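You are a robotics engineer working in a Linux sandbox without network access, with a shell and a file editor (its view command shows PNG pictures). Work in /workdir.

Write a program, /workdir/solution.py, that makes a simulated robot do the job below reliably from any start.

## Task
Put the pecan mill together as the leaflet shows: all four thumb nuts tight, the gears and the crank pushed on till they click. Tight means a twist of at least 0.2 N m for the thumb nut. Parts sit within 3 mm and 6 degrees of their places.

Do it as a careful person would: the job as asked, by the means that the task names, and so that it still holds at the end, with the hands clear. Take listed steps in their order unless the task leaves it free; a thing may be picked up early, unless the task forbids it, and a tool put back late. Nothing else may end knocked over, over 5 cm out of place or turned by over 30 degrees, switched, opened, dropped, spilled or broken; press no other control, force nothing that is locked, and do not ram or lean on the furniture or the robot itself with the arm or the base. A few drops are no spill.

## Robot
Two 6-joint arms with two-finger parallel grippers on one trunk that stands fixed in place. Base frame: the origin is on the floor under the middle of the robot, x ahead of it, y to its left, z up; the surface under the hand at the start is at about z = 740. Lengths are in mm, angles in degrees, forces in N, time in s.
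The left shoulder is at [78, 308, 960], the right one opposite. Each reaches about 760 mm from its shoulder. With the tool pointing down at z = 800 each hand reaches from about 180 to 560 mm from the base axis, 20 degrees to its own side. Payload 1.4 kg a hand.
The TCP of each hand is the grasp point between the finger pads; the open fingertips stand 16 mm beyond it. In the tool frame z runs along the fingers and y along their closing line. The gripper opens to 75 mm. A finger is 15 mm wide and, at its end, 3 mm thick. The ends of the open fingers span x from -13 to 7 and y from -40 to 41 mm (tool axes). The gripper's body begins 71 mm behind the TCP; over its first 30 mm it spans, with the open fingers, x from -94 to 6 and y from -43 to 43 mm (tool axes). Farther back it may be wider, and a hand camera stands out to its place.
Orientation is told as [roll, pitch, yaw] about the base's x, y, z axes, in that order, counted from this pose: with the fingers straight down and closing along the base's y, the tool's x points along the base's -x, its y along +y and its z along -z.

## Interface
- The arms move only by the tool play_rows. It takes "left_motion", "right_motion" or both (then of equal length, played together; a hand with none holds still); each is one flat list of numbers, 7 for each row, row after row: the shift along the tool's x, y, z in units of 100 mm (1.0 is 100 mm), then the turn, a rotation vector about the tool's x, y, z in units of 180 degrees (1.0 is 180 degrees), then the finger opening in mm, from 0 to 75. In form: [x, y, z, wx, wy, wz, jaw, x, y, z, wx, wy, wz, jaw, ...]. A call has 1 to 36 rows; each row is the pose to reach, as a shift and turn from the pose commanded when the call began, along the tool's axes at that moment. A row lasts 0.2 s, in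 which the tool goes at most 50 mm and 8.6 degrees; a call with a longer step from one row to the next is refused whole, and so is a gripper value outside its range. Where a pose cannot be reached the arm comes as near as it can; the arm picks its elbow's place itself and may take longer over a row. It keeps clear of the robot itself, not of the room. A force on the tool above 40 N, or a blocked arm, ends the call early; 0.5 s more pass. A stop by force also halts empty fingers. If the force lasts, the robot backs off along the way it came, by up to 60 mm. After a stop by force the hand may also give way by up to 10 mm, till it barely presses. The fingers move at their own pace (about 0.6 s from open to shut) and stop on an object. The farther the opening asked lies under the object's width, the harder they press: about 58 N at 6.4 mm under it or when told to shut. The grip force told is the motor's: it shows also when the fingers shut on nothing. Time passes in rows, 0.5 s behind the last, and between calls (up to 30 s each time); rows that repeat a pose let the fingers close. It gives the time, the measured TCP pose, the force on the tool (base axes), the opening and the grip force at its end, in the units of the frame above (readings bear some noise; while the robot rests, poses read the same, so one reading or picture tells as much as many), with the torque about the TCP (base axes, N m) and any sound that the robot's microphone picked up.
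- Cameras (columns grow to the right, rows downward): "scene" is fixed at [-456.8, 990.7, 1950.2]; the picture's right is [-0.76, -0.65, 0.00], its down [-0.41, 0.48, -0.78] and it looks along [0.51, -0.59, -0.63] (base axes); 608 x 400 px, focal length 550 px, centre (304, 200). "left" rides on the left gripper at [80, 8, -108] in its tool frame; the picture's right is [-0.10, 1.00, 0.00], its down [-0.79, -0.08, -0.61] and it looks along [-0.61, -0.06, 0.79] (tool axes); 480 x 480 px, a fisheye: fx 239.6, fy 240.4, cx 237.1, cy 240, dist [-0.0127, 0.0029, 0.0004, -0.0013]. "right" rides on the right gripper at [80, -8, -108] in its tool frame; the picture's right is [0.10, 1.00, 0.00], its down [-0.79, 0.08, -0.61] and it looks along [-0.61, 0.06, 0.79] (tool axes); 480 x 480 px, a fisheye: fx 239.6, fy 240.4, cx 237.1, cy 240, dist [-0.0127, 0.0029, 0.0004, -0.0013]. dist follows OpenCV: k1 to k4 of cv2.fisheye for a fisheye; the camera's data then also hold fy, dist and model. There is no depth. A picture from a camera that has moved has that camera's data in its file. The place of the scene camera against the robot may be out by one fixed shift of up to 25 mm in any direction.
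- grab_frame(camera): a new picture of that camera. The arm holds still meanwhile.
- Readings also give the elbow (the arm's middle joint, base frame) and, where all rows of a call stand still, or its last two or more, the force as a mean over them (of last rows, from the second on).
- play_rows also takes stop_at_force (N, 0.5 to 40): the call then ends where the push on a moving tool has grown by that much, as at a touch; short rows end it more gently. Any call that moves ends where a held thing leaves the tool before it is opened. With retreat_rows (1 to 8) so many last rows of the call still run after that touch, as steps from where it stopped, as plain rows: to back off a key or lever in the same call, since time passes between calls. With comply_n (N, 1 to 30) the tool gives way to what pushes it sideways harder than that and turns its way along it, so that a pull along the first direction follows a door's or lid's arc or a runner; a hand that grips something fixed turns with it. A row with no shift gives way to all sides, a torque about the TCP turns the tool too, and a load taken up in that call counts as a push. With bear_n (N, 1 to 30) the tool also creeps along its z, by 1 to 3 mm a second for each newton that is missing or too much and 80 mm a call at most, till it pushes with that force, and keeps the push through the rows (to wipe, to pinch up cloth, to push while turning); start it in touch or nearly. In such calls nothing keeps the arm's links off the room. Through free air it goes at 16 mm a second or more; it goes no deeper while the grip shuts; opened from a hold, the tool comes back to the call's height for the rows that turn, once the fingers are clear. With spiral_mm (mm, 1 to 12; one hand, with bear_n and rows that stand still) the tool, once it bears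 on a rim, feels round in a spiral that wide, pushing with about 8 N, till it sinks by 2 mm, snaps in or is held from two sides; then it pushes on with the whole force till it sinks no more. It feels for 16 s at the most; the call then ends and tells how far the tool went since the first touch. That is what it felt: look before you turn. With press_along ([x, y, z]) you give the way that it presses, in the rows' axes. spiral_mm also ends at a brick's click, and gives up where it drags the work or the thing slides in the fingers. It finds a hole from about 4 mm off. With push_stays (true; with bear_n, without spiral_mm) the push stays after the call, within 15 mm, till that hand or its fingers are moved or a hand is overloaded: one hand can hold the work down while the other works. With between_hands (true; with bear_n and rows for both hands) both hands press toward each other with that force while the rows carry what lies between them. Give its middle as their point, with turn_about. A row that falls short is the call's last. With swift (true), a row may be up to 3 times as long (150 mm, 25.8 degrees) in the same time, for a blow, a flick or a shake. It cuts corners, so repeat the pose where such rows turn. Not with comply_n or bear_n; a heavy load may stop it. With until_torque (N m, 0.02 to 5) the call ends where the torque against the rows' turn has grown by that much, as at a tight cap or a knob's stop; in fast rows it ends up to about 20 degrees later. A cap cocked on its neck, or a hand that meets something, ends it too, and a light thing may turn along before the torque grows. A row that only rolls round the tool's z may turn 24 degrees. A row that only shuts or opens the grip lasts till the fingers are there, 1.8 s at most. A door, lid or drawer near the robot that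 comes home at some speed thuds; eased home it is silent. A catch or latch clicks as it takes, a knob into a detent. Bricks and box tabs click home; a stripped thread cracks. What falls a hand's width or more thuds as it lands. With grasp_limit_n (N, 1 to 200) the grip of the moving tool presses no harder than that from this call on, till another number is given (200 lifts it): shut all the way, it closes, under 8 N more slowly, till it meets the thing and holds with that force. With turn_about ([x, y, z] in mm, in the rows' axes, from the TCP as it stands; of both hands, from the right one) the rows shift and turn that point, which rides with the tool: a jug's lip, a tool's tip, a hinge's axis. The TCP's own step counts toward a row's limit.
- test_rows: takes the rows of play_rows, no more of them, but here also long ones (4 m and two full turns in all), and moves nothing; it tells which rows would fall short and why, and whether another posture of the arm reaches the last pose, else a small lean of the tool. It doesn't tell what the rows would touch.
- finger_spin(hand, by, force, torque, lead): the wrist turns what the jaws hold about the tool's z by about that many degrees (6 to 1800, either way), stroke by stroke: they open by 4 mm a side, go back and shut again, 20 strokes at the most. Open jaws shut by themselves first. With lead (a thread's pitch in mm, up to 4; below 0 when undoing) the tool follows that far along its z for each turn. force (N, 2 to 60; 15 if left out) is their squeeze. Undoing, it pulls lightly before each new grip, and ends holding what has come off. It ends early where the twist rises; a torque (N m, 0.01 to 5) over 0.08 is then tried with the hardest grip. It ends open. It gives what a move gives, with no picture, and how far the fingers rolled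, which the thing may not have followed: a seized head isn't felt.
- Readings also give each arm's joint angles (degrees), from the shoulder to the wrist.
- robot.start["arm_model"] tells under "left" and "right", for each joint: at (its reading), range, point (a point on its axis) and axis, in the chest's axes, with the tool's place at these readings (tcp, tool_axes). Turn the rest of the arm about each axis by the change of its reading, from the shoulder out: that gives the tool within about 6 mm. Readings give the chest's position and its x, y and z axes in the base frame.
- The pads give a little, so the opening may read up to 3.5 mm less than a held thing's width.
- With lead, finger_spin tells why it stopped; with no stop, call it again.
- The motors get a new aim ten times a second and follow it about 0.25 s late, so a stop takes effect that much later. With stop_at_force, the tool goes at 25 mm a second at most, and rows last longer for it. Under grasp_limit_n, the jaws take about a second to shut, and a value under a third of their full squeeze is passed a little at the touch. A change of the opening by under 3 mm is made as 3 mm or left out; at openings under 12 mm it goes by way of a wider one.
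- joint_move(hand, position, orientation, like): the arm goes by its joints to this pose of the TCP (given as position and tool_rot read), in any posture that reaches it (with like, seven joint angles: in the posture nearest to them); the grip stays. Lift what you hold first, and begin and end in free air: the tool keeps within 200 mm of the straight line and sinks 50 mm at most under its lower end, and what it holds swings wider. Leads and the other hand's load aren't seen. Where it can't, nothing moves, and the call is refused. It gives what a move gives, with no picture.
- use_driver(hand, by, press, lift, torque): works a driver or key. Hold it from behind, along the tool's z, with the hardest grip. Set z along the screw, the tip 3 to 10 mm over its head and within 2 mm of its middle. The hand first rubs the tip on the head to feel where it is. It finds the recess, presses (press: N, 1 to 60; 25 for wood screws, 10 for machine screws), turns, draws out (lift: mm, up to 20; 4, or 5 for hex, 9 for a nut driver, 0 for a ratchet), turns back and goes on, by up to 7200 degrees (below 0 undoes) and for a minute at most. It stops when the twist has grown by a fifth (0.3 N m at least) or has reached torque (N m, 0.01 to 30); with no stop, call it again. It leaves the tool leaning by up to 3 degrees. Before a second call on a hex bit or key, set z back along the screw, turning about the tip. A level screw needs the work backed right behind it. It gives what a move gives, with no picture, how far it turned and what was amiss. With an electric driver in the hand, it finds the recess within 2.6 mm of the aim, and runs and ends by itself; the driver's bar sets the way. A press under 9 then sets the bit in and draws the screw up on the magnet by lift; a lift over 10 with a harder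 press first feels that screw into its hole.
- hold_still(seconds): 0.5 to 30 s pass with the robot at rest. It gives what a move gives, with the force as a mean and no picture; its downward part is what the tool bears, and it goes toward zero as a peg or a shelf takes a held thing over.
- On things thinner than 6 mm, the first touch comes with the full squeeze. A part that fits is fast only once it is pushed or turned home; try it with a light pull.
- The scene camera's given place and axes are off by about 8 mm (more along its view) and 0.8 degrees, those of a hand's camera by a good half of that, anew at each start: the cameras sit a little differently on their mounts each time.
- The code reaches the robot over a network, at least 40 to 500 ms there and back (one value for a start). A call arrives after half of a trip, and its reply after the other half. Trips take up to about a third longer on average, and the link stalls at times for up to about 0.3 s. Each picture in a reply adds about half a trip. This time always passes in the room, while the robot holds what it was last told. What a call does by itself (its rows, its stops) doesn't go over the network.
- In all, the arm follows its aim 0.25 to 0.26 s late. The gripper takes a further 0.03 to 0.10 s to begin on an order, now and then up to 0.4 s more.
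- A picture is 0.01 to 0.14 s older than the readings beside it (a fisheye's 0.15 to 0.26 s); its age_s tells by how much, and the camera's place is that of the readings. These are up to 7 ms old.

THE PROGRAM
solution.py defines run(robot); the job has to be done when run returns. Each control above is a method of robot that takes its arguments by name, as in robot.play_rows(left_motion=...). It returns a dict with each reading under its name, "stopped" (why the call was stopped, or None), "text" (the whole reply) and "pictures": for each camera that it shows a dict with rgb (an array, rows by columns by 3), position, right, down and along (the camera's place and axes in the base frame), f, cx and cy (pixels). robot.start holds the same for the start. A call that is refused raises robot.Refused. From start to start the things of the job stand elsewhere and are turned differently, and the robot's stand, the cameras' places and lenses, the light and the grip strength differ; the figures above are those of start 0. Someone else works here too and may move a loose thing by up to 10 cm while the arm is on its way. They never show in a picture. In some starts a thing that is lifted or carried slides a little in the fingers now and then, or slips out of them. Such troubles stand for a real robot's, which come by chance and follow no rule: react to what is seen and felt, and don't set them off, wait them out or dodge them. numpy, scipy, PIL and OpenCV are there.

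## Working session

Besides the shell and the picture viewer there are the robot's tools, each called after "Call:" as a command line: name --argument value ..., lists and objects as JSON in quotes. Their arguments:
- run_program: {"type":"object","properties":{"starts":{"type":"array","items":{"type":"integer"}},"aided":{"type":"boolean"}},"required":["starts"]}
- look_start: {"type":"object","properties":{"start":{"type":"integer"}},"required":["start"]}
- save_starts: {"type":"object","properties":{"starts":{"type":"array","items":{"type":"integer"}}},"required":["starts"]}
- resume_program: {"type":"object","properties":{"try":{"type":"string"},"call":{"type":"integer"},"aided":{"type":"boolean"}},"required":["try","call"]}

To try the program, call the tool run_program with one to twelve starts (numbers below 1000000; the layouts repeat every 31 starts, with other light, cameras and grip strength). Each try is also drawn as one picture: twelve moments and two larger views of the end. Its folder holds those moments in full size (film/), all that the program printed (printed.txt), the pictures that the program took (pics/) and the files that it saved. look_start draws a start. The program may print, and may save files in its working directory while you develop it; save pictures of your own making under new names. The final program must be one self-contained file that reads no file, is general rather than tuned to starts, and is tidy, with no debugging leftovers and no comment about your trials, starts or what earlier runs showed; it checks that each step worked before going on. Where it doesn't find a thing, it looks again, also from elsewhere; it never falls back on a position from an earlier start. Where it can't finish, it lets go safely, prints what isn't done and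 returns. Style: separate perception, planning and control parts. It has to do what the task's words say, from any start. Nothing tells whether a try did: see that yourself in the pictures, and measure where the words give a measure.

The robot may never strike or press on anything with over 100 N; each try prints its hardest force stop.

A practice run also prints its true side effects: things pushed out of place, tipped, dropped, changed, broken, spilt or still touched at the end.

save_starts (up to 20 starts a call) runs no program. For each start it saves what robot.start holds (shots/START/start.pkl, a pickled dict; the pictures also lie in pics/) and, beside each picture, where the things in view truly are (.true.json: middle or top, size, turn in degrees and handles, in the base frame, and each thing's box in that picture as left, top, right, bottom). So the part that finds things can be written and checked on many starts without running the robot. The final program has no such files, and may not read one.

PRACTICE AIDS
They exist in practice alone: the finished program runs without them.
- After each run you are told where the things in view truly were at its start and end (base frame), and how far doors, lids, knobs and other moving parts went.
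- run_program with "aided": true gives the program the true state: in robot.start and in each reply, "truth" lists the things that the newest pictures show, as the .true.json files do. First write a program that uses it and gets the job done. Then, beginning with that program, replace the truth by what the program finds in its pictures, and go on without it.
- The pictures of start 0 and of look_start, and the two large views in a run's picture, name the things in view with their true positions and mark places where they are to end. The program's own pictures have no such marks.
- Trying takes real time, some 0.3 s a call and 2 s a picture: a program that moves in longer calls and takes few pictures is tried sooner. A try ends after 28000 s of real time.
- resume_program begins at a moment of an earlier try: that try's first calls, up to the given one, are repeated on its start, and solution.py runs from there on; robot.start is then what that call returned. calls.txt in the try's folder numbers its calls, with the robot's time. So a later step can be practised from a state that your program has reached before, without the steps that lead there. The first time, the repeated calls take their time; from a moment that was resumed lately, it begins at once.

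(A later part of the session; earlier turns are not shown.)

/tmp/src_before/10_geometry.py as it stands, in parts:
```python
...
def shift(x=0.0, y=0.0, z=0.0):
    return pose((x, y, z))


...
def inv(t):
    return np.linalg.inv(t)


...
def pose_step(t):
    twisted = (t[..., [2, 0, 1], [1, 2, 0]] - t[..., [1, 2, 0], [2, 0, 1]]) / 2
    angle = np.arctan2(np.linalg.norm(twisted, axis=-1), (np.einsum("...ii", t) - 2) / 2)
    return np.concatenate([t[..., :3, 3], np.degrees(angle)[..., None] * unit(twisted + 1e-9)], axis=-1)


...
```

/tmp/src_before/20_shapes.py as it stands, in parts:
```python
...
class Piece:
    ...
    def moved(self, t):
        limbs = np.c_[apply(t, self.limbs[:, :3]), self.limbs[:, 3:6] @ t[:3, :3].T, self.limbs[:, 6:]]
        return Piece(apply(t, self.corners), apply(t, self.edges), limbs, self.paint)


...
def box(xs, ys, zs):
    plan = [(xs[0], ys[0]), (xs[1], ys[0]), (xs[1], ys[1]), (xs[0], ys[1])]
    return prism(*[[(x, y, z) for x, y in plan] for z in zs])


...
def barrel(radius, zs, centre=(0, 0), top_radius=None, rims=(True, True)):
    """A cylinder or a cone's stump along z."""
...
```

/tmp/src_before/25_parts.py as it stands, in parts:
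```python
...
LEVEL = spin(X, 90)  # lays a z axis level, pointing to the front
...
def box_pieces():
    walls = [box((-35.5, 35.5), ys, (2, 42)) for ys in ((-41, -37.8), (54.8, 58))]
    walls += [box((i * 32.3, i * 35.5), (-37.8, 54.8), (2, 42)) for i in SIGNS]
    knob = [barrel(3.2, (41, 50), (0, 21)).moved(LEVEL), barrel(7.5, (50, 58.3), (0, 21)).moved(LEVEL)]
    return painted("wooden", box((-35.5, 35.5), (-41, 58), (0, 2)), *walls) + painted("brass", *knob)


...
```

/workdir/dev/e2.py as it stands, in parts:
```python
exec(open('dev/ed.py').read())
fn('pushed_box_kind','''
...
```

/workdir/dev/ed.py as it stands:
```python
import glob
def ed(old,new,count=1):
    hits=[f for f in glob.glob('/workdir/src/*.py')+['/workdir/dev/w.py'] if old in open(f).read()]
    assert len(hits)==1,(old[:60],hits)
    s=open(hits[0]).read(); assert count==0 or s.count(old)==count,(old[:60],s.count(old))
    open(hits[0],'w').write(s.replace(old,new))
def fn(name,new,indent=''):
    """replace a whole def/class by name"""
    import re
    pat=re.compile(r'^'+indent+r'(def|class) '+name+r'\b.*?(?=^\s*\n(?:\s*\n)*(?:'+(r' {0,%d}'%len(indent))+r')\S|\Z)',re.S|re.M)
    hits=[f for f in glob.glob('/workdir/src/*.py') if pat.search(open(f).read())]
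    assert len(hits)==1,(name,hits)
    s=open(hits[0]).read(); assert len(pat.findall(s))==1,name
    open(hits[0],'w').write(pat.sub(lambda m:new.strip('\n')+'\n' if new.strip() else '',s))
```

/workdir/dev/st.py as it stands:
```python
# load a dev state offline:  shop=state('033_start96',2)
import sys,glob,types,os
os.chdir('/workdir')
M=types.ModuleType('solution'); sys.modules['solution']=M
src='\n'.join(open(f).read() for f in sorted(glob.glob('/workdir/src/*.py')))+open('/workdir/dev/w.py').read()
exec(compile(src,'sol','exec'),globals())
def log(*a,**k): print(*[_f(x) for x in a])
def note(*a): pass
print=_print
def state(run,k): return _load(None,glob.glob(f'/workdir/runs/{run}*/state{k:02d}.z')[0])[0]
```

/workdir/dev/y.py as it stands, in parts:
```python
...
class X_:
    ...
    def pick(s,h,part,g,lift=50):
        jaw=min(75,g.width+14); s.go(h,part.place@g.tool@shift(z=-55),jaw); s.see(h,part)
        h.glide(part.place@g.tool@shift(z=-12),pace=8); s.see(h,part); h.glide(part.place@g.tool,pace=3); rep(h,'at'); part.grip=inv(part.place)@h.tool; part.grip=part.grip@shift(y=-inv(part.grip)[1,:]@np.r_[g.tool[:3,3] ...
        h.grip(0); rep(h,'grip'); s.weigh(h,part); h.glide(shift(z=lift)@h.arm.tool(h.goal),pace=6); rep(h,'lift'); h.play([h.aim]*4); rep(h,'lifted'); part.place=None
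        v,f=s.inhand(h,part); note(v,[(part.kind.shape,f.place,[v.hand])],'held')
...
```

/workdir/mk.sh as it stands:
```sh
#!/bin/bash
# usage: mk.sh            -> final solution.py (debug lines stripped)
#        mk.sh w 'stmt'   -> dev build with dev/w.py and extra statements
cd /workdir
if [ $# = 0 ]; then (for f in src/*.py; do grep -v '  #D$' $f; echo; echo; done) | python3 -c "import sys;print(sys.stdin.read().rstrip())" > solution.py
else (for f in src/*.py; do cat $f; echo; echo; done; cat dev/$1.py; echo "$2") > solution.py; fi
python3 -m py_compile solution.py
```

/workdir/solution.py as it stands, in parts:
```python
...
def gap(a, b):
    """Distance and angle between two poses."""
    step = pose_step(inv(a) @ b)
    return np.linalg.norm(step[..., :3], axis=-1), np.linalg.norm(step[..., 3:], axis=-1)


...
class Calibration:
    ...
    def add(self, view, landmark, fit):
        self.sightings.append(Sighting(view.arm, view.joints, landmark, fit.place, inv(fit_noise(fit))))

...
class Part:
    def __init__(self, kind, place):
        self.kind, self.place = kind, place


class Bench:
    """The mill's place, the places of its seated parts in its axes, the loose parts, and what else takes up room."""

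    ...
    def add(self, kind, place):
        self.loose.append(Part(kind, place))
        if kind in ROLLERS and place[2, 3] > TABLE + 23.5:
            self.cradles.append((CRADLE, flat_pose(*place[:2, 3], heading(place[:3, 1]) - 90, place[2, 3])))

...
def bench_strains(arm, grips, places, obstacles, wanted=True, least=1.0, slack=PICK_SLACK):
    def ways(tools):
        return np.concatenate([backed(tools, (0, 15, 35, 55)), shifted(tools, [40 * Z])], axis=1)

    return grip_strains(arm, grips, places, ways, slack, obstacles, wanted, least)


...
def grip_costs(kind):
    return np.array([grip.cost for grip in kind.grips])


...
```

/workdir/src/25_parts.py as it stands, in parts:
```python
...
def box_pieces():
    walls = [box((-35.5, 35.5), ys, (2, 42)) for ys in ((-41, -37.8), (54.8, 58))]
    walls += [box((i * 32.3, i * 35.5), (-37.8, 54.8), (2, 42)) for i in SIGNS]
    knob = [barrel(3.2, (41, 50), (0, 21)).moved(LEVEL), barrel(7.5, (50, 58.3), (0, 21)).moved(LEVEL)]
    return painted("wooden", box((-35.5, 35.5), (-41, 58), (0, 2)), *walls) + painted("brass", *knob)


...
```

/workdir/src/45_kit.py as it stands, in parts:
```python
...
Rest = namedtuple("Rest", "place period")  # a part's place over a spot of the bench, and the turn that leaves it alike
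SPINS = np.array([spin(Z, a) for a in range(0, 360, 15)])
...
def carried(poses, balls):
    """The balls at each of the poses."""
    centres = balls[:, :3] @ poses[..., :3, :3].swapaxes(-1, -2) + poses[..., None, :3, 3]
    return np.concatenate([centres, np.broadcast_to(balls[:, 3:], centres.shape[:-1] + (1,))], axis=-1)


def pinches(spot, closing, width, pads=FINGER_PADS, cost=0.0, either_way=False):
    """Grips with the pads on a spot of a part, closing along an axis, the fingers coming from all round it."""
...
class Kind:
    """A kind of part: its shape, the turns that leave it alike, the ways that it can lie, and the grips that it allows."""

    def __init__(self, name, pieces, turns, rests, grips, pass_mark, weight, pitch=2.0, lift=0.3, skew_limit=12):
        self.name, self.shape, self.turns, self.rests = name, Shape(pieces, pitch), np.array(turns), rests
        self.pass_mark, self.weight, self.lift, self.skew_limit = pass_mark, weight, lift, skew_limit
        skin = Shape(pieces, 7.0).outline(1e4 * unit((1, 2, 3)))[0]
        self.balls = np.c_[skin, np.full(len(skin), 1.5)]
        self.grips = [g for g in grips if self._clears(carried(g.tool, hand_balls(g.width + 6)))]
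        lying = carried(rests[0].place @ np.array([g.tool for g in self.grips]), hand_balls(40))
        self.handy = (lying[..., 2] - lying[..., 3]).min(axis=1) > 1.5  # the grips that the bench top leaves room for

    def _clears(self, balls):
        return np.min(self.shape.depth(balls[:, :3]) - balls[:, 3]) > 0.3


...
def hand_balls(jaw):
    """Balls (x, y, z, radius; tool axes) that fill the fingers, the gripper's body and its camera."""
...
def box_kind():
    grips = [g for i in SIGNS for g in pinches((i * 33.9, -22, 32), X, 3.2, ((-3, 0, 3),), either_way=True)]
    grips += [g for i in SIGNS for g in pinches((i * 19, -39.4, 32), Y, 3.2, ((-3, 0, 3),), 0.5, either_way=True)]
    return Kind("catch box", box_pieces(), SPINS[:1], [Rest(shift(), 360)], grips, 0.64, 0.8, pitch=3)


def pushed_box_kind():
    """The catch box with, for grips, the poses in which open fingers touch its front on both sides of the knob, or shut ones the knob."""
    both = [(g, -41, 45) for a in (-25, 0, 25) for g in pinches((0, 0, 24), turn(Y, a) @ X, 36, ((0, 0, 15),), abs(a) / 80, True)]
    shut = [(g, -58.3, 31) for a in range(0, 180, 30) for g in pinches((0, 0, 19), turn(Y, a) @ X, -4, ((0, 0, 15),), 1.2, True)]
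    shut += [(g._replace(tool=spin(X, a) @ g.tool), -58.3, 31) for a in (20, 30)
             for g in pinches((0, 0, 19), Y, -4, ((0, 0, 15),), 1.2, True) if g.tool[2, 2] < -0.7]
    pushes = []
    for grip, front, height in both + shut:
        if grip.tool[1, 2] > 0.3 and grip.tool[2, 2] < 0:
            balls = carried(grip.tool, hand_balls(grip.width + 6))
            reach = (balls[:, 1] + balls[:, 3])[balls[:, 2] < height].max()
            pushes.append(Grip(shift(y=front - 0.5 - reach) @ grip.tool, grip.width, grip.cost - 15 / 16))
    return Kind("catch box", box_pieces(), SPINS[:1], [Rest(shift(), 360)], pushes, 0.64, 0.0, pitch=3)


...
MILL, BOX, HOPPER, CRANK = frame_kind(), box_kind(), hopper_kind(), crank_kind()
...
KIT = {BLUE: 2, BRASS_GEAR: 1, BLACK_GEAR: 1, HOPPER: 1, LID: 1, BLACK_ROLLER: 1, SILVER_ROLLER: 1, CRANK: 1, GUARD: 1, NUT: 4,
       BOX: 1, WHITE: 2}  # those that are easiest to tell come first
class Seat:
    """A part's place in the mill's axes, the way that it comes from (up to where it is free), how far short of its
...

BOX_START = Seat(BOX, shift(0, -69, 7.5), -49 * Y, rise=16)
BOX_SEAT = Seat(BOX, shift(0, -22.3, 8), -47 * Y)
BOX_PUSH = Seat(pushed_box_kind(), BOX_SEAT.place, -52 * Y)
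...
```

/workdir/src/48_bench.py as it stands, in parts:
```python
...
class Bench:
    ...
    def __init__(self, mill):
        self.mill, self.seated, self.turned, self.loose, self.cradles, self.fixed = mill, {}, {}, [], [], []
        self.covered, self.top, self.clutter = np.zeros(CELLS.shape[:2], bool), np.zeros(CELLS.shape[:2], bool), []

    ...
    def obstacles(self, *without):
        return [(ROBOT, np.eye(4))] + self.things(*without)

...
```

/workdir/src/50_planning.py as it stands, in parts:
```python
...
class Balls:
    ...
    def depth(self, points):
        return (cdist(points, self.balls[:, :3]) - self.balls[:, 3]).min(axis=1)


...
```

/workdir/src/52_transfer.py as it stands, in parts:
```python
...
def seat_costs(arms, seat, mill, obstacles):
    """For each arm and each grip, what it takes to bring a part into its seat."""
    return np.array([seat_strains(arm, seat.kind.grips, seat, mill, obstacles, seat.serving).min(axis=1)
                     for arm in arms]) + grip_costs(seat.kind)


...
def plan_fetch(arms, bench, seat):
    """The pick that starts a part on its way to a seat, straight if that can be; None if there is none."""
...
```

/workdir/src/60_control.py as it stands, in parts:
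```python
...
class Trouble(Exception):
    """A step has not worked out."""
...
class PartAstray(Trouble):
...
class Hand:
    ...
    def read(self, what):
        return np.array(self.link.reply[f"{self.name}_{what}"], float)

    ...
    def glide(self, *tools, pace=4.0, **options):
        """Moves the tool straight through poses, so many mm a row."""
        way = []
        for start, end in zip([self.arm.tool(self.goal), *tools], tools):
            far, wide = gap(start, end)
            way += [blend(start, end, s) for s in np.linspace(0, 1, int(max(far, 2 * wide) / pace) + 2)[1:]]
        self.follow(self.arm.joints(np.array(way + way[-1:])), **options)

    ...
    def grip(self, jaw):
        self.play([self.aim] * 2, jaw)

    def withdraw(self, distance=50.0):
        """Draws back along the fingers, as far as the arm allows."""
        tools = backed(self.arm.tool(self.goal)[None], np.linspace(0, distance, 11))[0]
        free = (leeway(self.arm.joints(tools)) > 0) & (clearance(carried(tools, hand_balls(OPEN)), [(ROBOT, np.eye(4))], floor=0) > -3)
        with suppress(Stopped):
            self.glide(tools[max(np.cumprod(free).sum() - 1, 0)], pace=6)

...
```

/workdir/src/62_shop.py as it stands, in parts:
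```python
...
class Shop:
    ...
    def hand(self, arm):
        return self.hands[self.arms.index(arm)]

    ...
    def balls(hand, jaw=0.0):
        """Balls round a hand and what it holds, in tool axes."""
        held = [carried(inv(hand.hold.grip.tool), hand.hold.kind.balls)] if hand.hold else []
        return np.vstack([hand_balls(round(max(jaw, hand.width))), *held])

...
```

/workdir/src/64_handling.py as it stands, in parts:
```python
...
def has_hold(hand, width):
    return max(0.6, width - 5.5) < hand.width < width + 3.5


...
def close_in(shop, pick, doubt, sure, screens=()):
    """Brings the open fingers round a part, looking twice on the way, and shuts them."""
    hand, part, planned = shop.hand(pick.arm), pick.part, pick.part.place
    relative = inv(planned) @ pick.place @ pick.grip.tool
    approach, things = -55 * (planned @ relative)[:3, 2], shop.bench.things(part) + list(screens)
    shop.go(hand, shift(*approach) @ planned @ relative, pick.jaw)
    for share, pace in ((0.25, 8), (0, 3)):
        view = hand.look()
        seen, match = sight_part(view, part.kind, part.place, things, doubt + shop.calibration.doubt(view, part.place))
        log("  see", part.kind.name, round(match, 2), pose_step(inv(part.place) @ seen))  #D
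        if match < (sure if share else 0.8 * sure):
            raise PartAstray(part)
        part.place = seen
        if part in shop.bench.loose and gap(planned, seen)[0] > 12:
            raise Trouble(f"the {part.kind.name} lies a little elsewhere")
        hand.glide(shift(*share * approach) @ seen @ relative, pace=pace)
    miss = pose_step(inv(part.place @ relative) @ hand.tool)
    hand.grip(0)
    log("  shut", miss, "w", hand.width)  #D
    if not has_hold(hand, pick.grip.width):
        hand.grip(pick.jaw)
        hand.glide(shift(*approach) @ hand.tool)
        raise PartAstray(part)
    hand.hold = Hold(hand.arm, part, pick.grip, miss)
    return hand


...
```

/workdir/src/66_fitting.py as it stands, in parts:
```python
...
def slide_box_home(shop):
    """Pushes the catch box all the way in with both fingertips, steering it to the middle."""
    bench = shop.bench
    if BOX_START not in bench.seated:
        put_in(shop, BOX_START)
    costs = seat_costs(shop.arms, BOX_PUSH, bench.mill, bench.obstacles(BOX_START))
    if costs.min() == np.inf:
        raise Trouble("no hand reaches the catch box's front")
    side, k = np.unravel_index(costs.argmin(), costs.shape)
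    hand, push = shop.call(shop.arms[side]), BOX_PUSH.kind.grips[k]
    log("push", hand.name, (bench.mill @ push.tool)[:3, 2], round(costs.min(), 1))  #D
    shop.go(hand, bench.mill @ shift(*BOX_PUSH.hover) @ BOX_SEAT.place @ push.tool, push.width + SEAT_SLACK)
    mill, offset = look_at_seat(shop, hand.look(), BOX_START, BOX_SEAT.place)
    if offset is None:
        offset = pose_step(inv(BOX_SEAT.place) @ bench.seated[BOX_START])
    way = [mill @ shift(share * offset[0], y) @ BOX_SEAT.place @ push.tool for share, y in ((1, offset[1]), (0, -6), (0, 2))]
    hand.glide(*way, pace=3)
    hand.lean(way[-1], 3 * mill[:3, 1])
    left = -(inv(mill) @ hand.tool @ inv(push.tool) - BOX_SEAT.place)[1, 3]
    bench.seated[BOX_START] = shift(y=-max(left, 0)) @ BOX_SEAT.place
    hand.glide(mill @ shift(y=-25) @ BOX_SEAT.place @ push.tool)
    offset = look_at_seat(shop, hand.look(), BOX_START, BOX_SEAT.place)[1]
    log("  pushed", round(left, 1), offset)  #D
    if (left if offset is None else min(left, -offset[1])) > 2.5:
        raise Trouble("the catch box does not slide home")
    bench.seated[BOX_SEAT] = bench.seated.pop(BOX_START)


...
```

View /workdir/v/a.jpg

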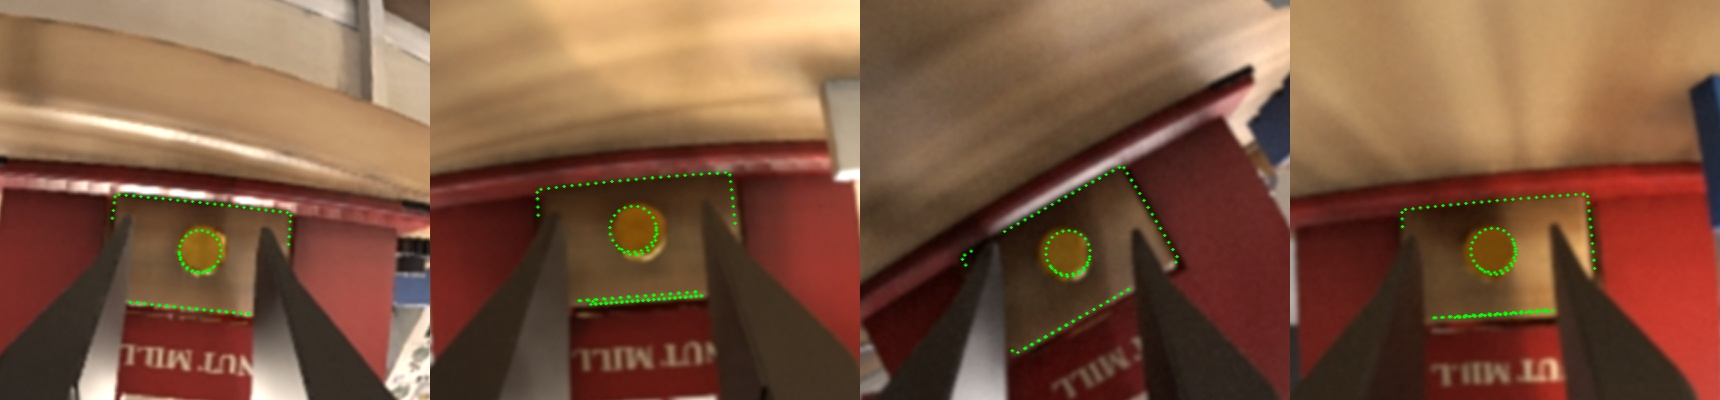

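```bash
cd /workdir; cat > dev/q.py <<'E'
exec(open('/workdir/dev/st.py').read())
print([(k.name,len(k.grips)) for k in KIT],len(MILL.grips),len(BOX_PUSH.kind.grips))
for run in sorted(glob.glob('runs/037_*')):
    shop=state(run[5:],2); b=shop.bench
    c=seat_costs(shop.arms,BOX_START,b.mill,b.obstacles()); d=seat_costs(shop.arms,BOX_PUSH,b.mill,b.obstacles()); p=plan_fetch(shop.arms,b,BOX_START)
    print(run[-3:],np.isfinite(c).sum(),round(c.min(),1),np.isfinite(d).sum(),round(d.min(),1),p and round(p.cost,1),end=' | ')
E
python3 dev/q.py; python3 - <<'E'
exec(open('dev/ed.py').read())
ed('''box((-35.5, 35.5), ys, (2, 42))''','''box((-35.5, 35.5), ys, (2, 44))''')
ed('''(-37.8, 54.8), (2, 42))''','''(-37.8, 54.8), (2, 44))''')
ed('''barrel(3.2, (41, 50), (0, 21)).moved(LEVEL), barrel(7.5, (50, 58.3), (0, 21))''','''barrel(3.2, (41, 50), (0, 22)).moved(LEVEL), barrel(8, (50, 58.3), (0, 22))''')
ed('''        self.grips = [g for g in grips if self._clears(carried(g.tool, hand_balls(g.width + 6)))]
''','''        self.grips = [grip for grip in grips if self._clears(grip, margin)]
''')
ed('''    def _clears(self, balls):
        return np.min(self.shape.depth(balls[:, :3]) - balls[:, 3]) > 0.3
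''','''    def _clears(self, grip, margin):
        """True if the open fingers come to a grip without touching the part."""
        ways = (carried(grip.tool @ shift(z=-back), hand_balls(grip.width + 6)) for back in (0, 7, 14, 21, 28, 36))
        return all(np.min(self.shape.depth(balls[:, :3]) - balls[:, 3]) > margin for balls in ways)
''')
ed('''pitch=2.0, lift=0.3, skew_limit=12):''','''pitch=2.0, lift=0.3, skew_limit=12, margin=0.3):''')
ed('''pinches((i * 33.9, -22, 32), X, 3.2''','''pinches((i * 33.9, -22, 34), X, 3.2''')
ed('''pinches((i * 19, -39.4, 32), Y, 3.2, ((-3, 0, 3),), 0.5, either_way=True)]
    return Kind("catch box", box_pieces(), SPINS[:1], [Rest(shift(), 360)], grips, 0.64, 0.8, pitch=3)''','''pinches((i * 17, -39.4, 35), Y, 3.2, ((-3, 0, 3),), 0.5, either_way=True)]
    return Kind("catch box", box_pieces(), SPINS[:1], [Rest(shift(), 360)], grips, 0.64, 0.8, pitch=3, margin=2.5)''')
ed('''both = [(g, -41, 45) for a in (-25, 0, 25) for g in pinches((0, 0, 24), turn''','''both = [(g, -41, 47) for a in (-25, 0, 25) for g in pinches((0, 0, 18), turn''')
ed('''Seat(BOX, shift(0, -69, 7.5), -49 * Y, rise=16)''','''Seat(BOX, shift(0, -66, 7.5), -52 * Y, rise=16)''')
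ed('''    hand.glide(mill @ shift(y=-25) @ BOX_SEAT.place @ push.tool)
''','''    hand.withdraw(35)
''')
ed('''    if (left if offset is None else min(left, -offset[1])) > 2.5:''','''    if not (-7 < left < 2.5 or offset is not None and abs(offset[1]) < 2.5):''')
ed('''    bench.seated[BOX_START] = shift(y=-max(left, 0)) @ BOX_SEAT.place
''','''    if left > -7:
        bench.seated[BOX_START] = shift(y=-max(left, 0)) @ BOX_SEAT.place
''')
ed('''    miss = pose_step(inv(part.place @ relative) @ hand.tool)
    hand.grip(0)
    log("  shut", miss, "w", hand.width)  #D
    if not has_hold(hand, pick.grip.width):
        hand.grip(pick.jaw)
        hand.glide(shift(*approach) @ hand.tool)
        raise PartAstray(part)
''','''    miss = pose_step(inv(part.place @ relative) @ hand.tool)
    if miss[2] > -6:
        hand.grip(0)
    log("  shut", miss, "w", hand.width)  #D
    if not has_hold(hand, pick.grip.width):
        shop.bench.missed.append(part.place @ relative)
        hand.grip(pick.jaw)
        hand.glide(shift(*approach) @ hand.tool)
        raise Trouble(f"the fingers have missed the {part.kind.name}")
''')
ed('''        self.covered, self.top, self.clutter =''','''        self.missed = []  # tool poses at which the fingers have failed to take a part
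        self.covered, self.top, self.clutter =''')
E
echo; python3 dev/q.py; cat src/52_transfer.py
```

```text
[('blue bearing', 317), ('brass gear', 14), ('black gear', 14), ('hopper', 28), ('hopper lid', 94), ('black roller', 37), ('silver roller', 36), ('crank', 277), ('finger guard', 130), ('thumb nut', 72), ('catch box', 40), ('white bearing', 320)] 328 171
100 7 1.4 23 0.6 1.3 | 101 13 1.4 32 0.7 2.1 | 102 10 1.4 27 0.9 5.0 | 103 8 1.7 1 2.3 0.6 | 104 11 1.4 37 0.5 2.3 | 105 12 1.5 16 1.1 2.0 | t95 11 1.4 16 1.6 1.9 | t96 15 1.5 20 1.7 1.9 | t97 0 inf 0 inf 0.6 | t99 12 1.4 28 0.7 2.6 | 
[('blue bearing', 317), ('brass gear', 14), ('black gear', 14), ('hopper', 28), ('hopper lid', 92), ('black roller', 37), ('silver roller', 36), ('crank', 277), ('finger guard', 130), ('thumb nut', 72), ('catch box', 28), ('white bearing', 320)] 320 171
100 5 1.9 22 0.6 1.3 | 101 10 1.9 32 0.7 2.5 | 102 8 1.9 27 0.9 5.1 | 103 6 2.0 1 2.3 0.6 | 104 8 1.9 37 0.5 2.8 | 105 9 1.9 16 1.1 2.4 | t95 8 1.9 16 1.6 2.3 | t96 10 1.9 19 1.7 2.3 | t97 0 inf 0 inf 0.5 | t99 8 1.9 28 0.6 2.9 | # ---------------------------------------------------------------- planning: taking parts to their seats

Pick = namedtuple("Pick", "cost arm grip part place jaw")  # place: the part's, turned as the grip wants it
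Put = namedtuple("Put", "cost hold place taker")  # taker: the other hand's pick, or None if the part is laid down
NO_PUT = Put(np.inf, None, None, None)
PICK_SLACK, SEAT_SLACK = 14, 5  # by how much the fingers open beyond a part's width


def grip_strains(arm, grips, places, ways, slack, obstacles, wanted=True, least=1.0):
    """For each grip on a part and each place of the part, the strain of the way that goes with them."""
    strains = np.full((len(grips), len(places)), np.inf)
    tools, widths, _ = map(np.array, zip(*grips))
    for width in set(widths):
        some = np.flatnonzero((widths == width) & wanted)
        poses = (places @ tools[some, None]).reshape(-1, 4, 4)
        found = np.full(len(poses), np.inf)
        reached = np.flatnonzero(leeway(arm.joints(poses)) > 0) if len(some) else []
        if len(reached):
            found[reached] = strain(arm, ways(poses[reached]), min(OPEN, width + slack), obstacles, least)
        strains[some] = found.reshape(len(some), len(places))
    return strains


def bench_strains(arm, grips, places, obstacles, wanted=True, least=1.0, slack=PICK_SLACK):
    def ways(tools):
        return np.concatenate([backed(tools, (0, 15, 35, 55)), shifted(tools, [40 * Z])], axis=1)

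    return grip_strains(arm, grips, places, ways, slack, obstacles, wanted, least)


def seat_strains(arm, grips, seat, mill, obstacles, wanted=True, least=1.0):
    steps = np.vstack([np.outer((0, 0.15, 0.3, 0.65), seat.lead * seat.out), seat.hover]) @ mill[:3, :3].T

    def ways(tools):
        return np.concatenate([shifted(tools, steps), backed(tools, (20, 50))], axis=1)

    return grip_strains(arm, grips, mill @ seat.stops, ways, SEAT_SLACK, obstacles, wanted, least)


def grip_costs(kind):
    return np.array([grip.cost for grip in kind.grips])


def seat_costs(arms, seat, mill, obstacles):
    """For each arm and each grip, what it takes to bring a part into its seat."""
    return np.array([seat_strains(arm, seat.kind.grips, seat, mill, obstacles, seat.serving).min(axis=1)
                     for arm in arms]) + grip_costs(seat.kind)


def picks(arms, part, obstacles, onward=None):
    """The ways to pick a part up, the best first, given what each arm's grips cost from there on."""
    kind, found = part.kind, []
    places = part.place @ kind.turns
    for arm, costs in zip(arms, [grip_costs(kind)] * len(arms) if onward is None else onward):
        strains = bench_strains(arm, kind.grips, places, obstacles, np.isfinite(costs)) + costs[:, None]
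        found += [Pick(row.min(), arm, grip, part, places[row.argmin()], min(OPEN, grip.width + PICK_SLACK))
                  for grip, row in zip(kind.grips, strains) if row.min() < np.inf]
    return sorted(found, key=lambda pick: pick.cost)


def skewed_picks(arms, part, obstacles):
    """Picks for a part that no hand can meet squarely: the fingers come askew and turn it as they shut."""
    kind, found = part.kind, []
    around = obstacles + [(kind.shape, part.place)]
    for angle in range(12, kind.skew_limit + 1, 12):
        skews = np.array([shift(z=8) @ spin(axis, angle) @ shift(z=-8) for axis in circle(1, 0, 12)[:-1, [0, 2, 1]]])
        for grip in kind.grips:
            places = (part.place @ kind.turns[:, None] @ grip.tool @ skews @ inv(grip.tool)).reshape(-1, 4, 4)
            for arm in arms:
                row = bench_strains(arm, [grip], places, around, slack=PICK_SLACK + 0.6 * angle)[0] + grip.cost + angle / 8
                if row.min() < np.inf:
                    found.append(Pick(row.min(), arm, grip, part, places[row.argmin()], min(OPEN, grip.width + PICK_SLACK + 0.6 * angle)))
        if len(found) > 3:
            break
    return sorted(found, key=lambda pick: pick.cost)


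def any_picks(arms, part, obstacles):
    return some_of(picks(arms, part, obstacles) or skewed_picks(arms, part, obstacles))


def some_of(holds, count=24):
    """The best holds and an even choice of the others."""
    return holds[:count // 3] + holds[count // 3::len(holds) // (count - count // 3) + 1]


def resting_places(kind, room, near):
    """Free places for a part to lie in, spot by spot, from a point outward."""
    rests = [rest for rest in kind.rests if apply(rest.place, kind.shape.corners)[:, 2].min() < 10]
    turned = np.array([spin(Z, yaw) @ rest.place for rest in rests for yaw in np.arange(0, max(rest.period, 1), 20)])
    outlines = carried(turned, kind.balls[::3])[..., :2]
    spots, rooms = CELLS[::3, ::3].reshape(-1, 2), room[::3, ::3].ravel()
    order = np.argsort(np.linalg.norm(spots - near, axis=1) - 2 * np.minimum(rooms, kind.shape.radius + 35))
    spots = spots[order[rooms[order] > 20]]
    while len(spots):
        spot, free = spots[0], room[cell_of(outlines + spots[0])].min(axis=1) > 16
        spots = spots[np.linalg.norm(spots - spot, axis=1) > 45 * free.any()]
        if free.any():
            yield shift(*spot, TABLE) @ turned[free]


def plan_rest(arms, kind, holds, onward, room, near, obstacles, detour=np.inf, least=1.0):
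    """The best of some holds and a place to lay the part down in, from where it can be taken on.

    If it cannot, that costs a detour.
    """
    best = NO_PUT
    for count, places in enumerate(resting_places(kind, room, near)):
        alike = (places[:, None] @ kind.turns).reshape(-1, 4, 4)
        there = np.full((len(holds), len(alike)), np.inf)
        for arm in arms:
            own = [k for k, hold in enumerate(holds) if hold.arm is arm]
            if own:
                there[own] = bench_strains(arm, [holds[k].grip for k in own], alike, obstacles, least=least)
        there += np.array([hold.cost for hold in holds])[:, None]
        reached = np.isfinite(there).any(axis=0).reshape(len(places), -1).any(axis=1).repeat(len(kind.turns))
        if reached.any():
            on = np.min([(bench_strains(arm, kind.grips, alike[reached], obstacles, np.isfinite(costs)) + costs[:, None]).min(axis=0)
                         for arm, costs in zip(arms, onward)], axis=0).reshape(-1, len(kind.turns)).min(axis=1)
            costs = there[:, reached] + np.minimum(on, detour).repeat(len(kind.turns))
            k, place = np.unravel_index(costs.argmin(), costs.shape)
            if costs[k, place] < best.cost:
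                best = Put(costs[k, place], holds[k], alike[reached][place], None)
        if best.cost < 4 + count or count > 24:
            break
    return best


def offering_poses(arm):
    """Poses of a hand that holds a part out to the other one, above the mill."""
    tools = np.array([pose((x, y * arm.side, 1070), turn(Z, -yaw * arm.side) @ turn(Y, pitch) @ turn(Z, roll))
                      for x in (360, 440) for y in (-40, 40) for yaw in (0, 30, 60, 90)
                      for pitch in (70, 95, 120, 145) for roll in range(0, 360, 20)])
    return tools[leeway(arm.joints(tools)) > 8]


def plan_meeting(arms, kind, hold, onward, obstacles):
    """A place in the air where the other hand can take a held part with a grip that takes it on."""
    giver, taker = arms if hold.arm is arms[0] else arms[::-1]
    costs = onward[arms.index(taker)]
    ways = [(costs[k], kind.grips[k], turn_) for k in some_of([k for k in np.argsort(costs) if costs[k] < np.inf])
            for turn_ in kind.turns[::len(kind.turns) // 12 or 1]]
    giving = np.vstack(carried(backed(hold.grip.tool[None], (0, 25, 50))[0], hand_balls(min(OPEN, hold.grip.width + 8))))
    offers, options = offering_poses(giver), []
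    for cost, grip, turn_ in ways:
        jaw = min(OPEN, grip.width + PICK_SLACK)
        room = clearance(carried(backed((turn_ @ grip.tool)[None], (0, 25, 55))[0], hand_balls(jaw)), [(Balls(giving), np.eye(4))],
                         floor=-np.inf).min()
        if room > 5:
            places = offers @ inv(hold.grip.tool) @ turn_
            free = leeway(taker.joints(backed(places @ grip.tool, (0, 55)))).min(axis=1)
            options += [(cost + 12 / room + 20 / free[k], offers[k], grip, places[k], jaw) for k in np.argsort(-free)[:4] if free[k] > 6]
    for cost, offer, grip, place, jaw in sorted(options, key=lambda option: option[0])[:40]:
        body = Balls(np.vstack([carried(offer, hand_balls(OPEN))[-30:], arm_balls(giver.side, giver.joints(offer))]))
        strains = (strain(giver, backed(offer[None], (0, 50)), OPEN, obstacles, 10)
                   + strain(taker, backed((place @ grip.tool)[None], (0, 25, 55)), jaw, obstacles + [(body, np.eye(4))], 10))
        if strains[0] < np.inf:
            place_ = offer @ inv(hold.grip.tool)
            return Put(hold.cost + cost + strains[0], hold, place_, Pick(cost, taker, grip, Part(kind, place_), place, jaw))
    return NO_PUT


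def plan_relay(arms, kind, hold, onward, obstacles):
    """A first hand-over after which a second one gives the part back with a grip that takes it on."""
    other = arms[hold.arm is arms[0]]
    between = np.full(np.shape(onward), np.inf)
    for k in some_of(list(np.argsort(grip_costs(kind))), 9):
        between[arms.index(other), k] = plan_meeting(arms, kind, Pick(0, other, kind.grips[k], hold.part, None, 0), onward, obstacles).cost
    return plan_meeting(arms, kind, hold, between, obstacles)


def plan_regrasp(arms, bench, holds, onward, obstacles, least=1.0):
    """How to come from one of some holds to a grip that takes a part on: by way of the bench, or from hand to hand."""
    part = holds[0].part
    kind, near = part.kind, (part.place[:2, 3] + (380, 0)) / 2
    lane = kind is not BOX and BOX_SEAT not in bench.seated and footprint((LANE, bench.mill))
    room, best = bench.room([part], lane), NO_PUT
    if kind not in ROLLERS:
        best = plan_rest(arms, kind, holds, onward, room, near, obstacles, least=least)
    for plan, count, enough in ((plan_meeting, 9, 9), (plan_relay, 3, 99)):
        for hold in some_of(holds, count):
            if best.cost > enough:
                best = min(best, plan(arms, kind, hold, onward, obstacles), key=lambda put: put.cost)
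    return best if best.hold else plan_rest(arms, kind, holds, onward, room, near, obstacles, 50, least)


def plan_fetch(arms, bench, seat):
    """The pick that starts a part on its way to a seat, straight if that can be; None if there is none."""
    parts = [part for part in bench.loose if part.kind is seat.kind]
    onward = seat_costs(arms, seat, bench.mill, bench.obstacles(*parts))
    for clutter in (bench.clutter, []) if onward.min() < np.inf else ():
        straight = [pick for part in parts for pick in picks(arms, part, bench.obstacles(part) + clutter, onward)[:1]]
        if straight:
            return min(straight, key=lambda pick: pick.cost)
        for part in parts:
            holds = any_picks(arms, part, bench.obstacles(part) + clutter)
            put = plan_regrasp(arms, bench, holds, onward, bench.obstacles(part) + clutter) if holds else NO_PUT
            if put.hold:
                return put.hold
    return None


def find_blocker(arms, bench, seat):
    """A loose part without which the next one could be picked up and seated."""
    parts = [part for part in bench.loose if part.kind is seat.kind]
    spots = [part.place for part in parts] + [bench.mill @ shift(*seat.out * seat.lead) @ seat.place]
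    for other in sorted(bench.loose, key=lambda other: min(gap(other.place, spot)[0] for spot in spots))[:len(parts) + 5]:
        if (seat_costs(arms, seat, bench.mill, bench.obstacles(other, *parts)).min() < np.inf
                and any(any_picks(arms, part, bench.obstacles(other, part)) for part in parts if part is not other)):
            return other
    return None


def best_stop(hold, seat, bench):
    """The place in its seat, in the mill's axes, that a part is brought to the most easily as it is held; or None."""
    if not seat.serves(hold.meant) or gap(hold.meant.tool, hold.grip.tool)[1] > 15 and seat in PRESS_SEATS:
        return None
    strains = seat_strains(hold.arm, [hold.grip], seat, bench.mill, bench.obstacles(), least=-1.0)[0]
    hanging = 1 - seat.stops[:, 2, 1] if seat.kind is CRANK else 0
    return seat.stops[np.argmin(strains + hanging)] if strains.min() < np.inf else None


Sweep = namedtuple("Sweep", "rating arm tools entry")  # the hand comes down from above one of the poses
SWEEP_STEP, SWEEP_JAW, SWEEP_HOVER = 7.5, 34, 30


def plan_sweep(arms, seat, mill, obstacles):
    """The hand and its poses, in the mill's axes, for the best clockwise stroke on a nut that has come down."""
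    best = Sweep(-np.inf, None, None, 0)
    turns = np.array([spin(Z, -angle) for angle in np.arange(0, 450, SWEEP_STEP)])
    for grip in [g for g in pinches((0, 0, 11), Y, 26, ((0, 0, 8.5),)) if g.tool[2, 2] < -0.7]:
        tools = seat.place @ turns @ grip.tool
        for arm in arms:
            strains, entries = [strain(arm, shifted(mill @ tools, np.outer(heights, Z)), SWEEP_JAW, obstacles, least)
                                for heights, least in (((0, 8), 2.0), ((18, SWEEP_HOVER), 0.0))]
            smooth, run = abs(np.diff(arm.joints(mill @ tools), axis=0, prepend=0)).max(axis=1) < 4 * SWEEP_STEP, 0
            for k in range(len(tools)):
                run = (run * smooth[k] + 1) * np.isfinite(strains[k])
                length = min(run, 12)
                first = k + 1 - (run + length) // 2
                chosen = slice(first, first + length)
                if length > 3 and entries[chosen].min() < np.inf:
                    rating = np.log(length - 2) - 0.9 * np.arccos(-grip.tool[2, 2]) - 0.1 * strains[chosen].mean()
                    if rating > best.rating:
                        best = Sweep(rating, arm, tools[chosen], entries[chosen].argmin())
    return best
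```

```bash
cd /workdir; python3 - <<'E'
exec(open('dev/ed.py').read())
ed('''        self.missed = []  # tool poses at which the fingers have failed to take a part
''','')
ed('''        self.kind, self.place = kind, place


class Bench''','''        self.kind, self.place = kind, place
        self.missed = []  # tool poses at which the fingers have failed to take it


class Bench''')
ed('shop.bench.missed.append(part.place @ relative)','part.missed.append(part.place @ relative)')
ed('''    places = part.place @ kind.turns
    for arm, costs in zip(arms, [grip_costs(kind)] * len(arms) if onward is None else onward):
        strains = bench_strains(arm, kind.grips, places, obstacles, np.isfinite(costs)) + costs[:, None]
''','''    places = part.place @ kind.turns
    tools = places @ np.array([grip.tool for grip in kind.grips])[:, None]
    shunned = sum(4 * (np.add(*gap(tool, tools)) < 22) for tool in part.missed)
    for arm, costs in zip(arms, [grip_costs(kind)] * len(arms) if onward is None else onward):
        strains = bench_strains(arm, kind.grips, places, obstacles, np.isfinite(costs)) + costs[:, None] + shunned
''')
E
python3 -m pyflakes --version 2>/dev/null; ./mk.sh w 'DEV.limit=3600; DEV.patience=14'; cat > dev/names.py <<'E'
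import ast,sys,builtins
t=ast.parse(open('solution.py').read())
S={n.id for n in ast.walk(t) if isinstance(n,ast.Name) and not isinstance(n.ctx,ast.Load)}|{n.name for n in ast.walk(t) if isinstance(n,(ast.FunctionDef,ast.ClassDef,ast.ExceptHandler))}|{n.arg for n in ast.walk(t) if isinstance(n,ast.arg)}|{(a.asname or a.name).split('.')[0] for n in ast.walk(t) if isinstance(n,(ast.Import,ast.ImportFrom)) for a in n.names}
L={n.id for n in ast.walk(t) if isinstance(n,ast.Name) and isinstance(n.ctx,ast.Load)}
print('undefined',L-S-set(dir(builtins))); print('unused',S-L-{n.attr for n in ast.walk(t) if isinstance(n,ast.Attribute)})
E
python3 dev/names.py
```

```text
undefined set()
unused {None, 'truth', 'forget', '_', 'persistent_load', 'persistent_id', '_Shop'}
```

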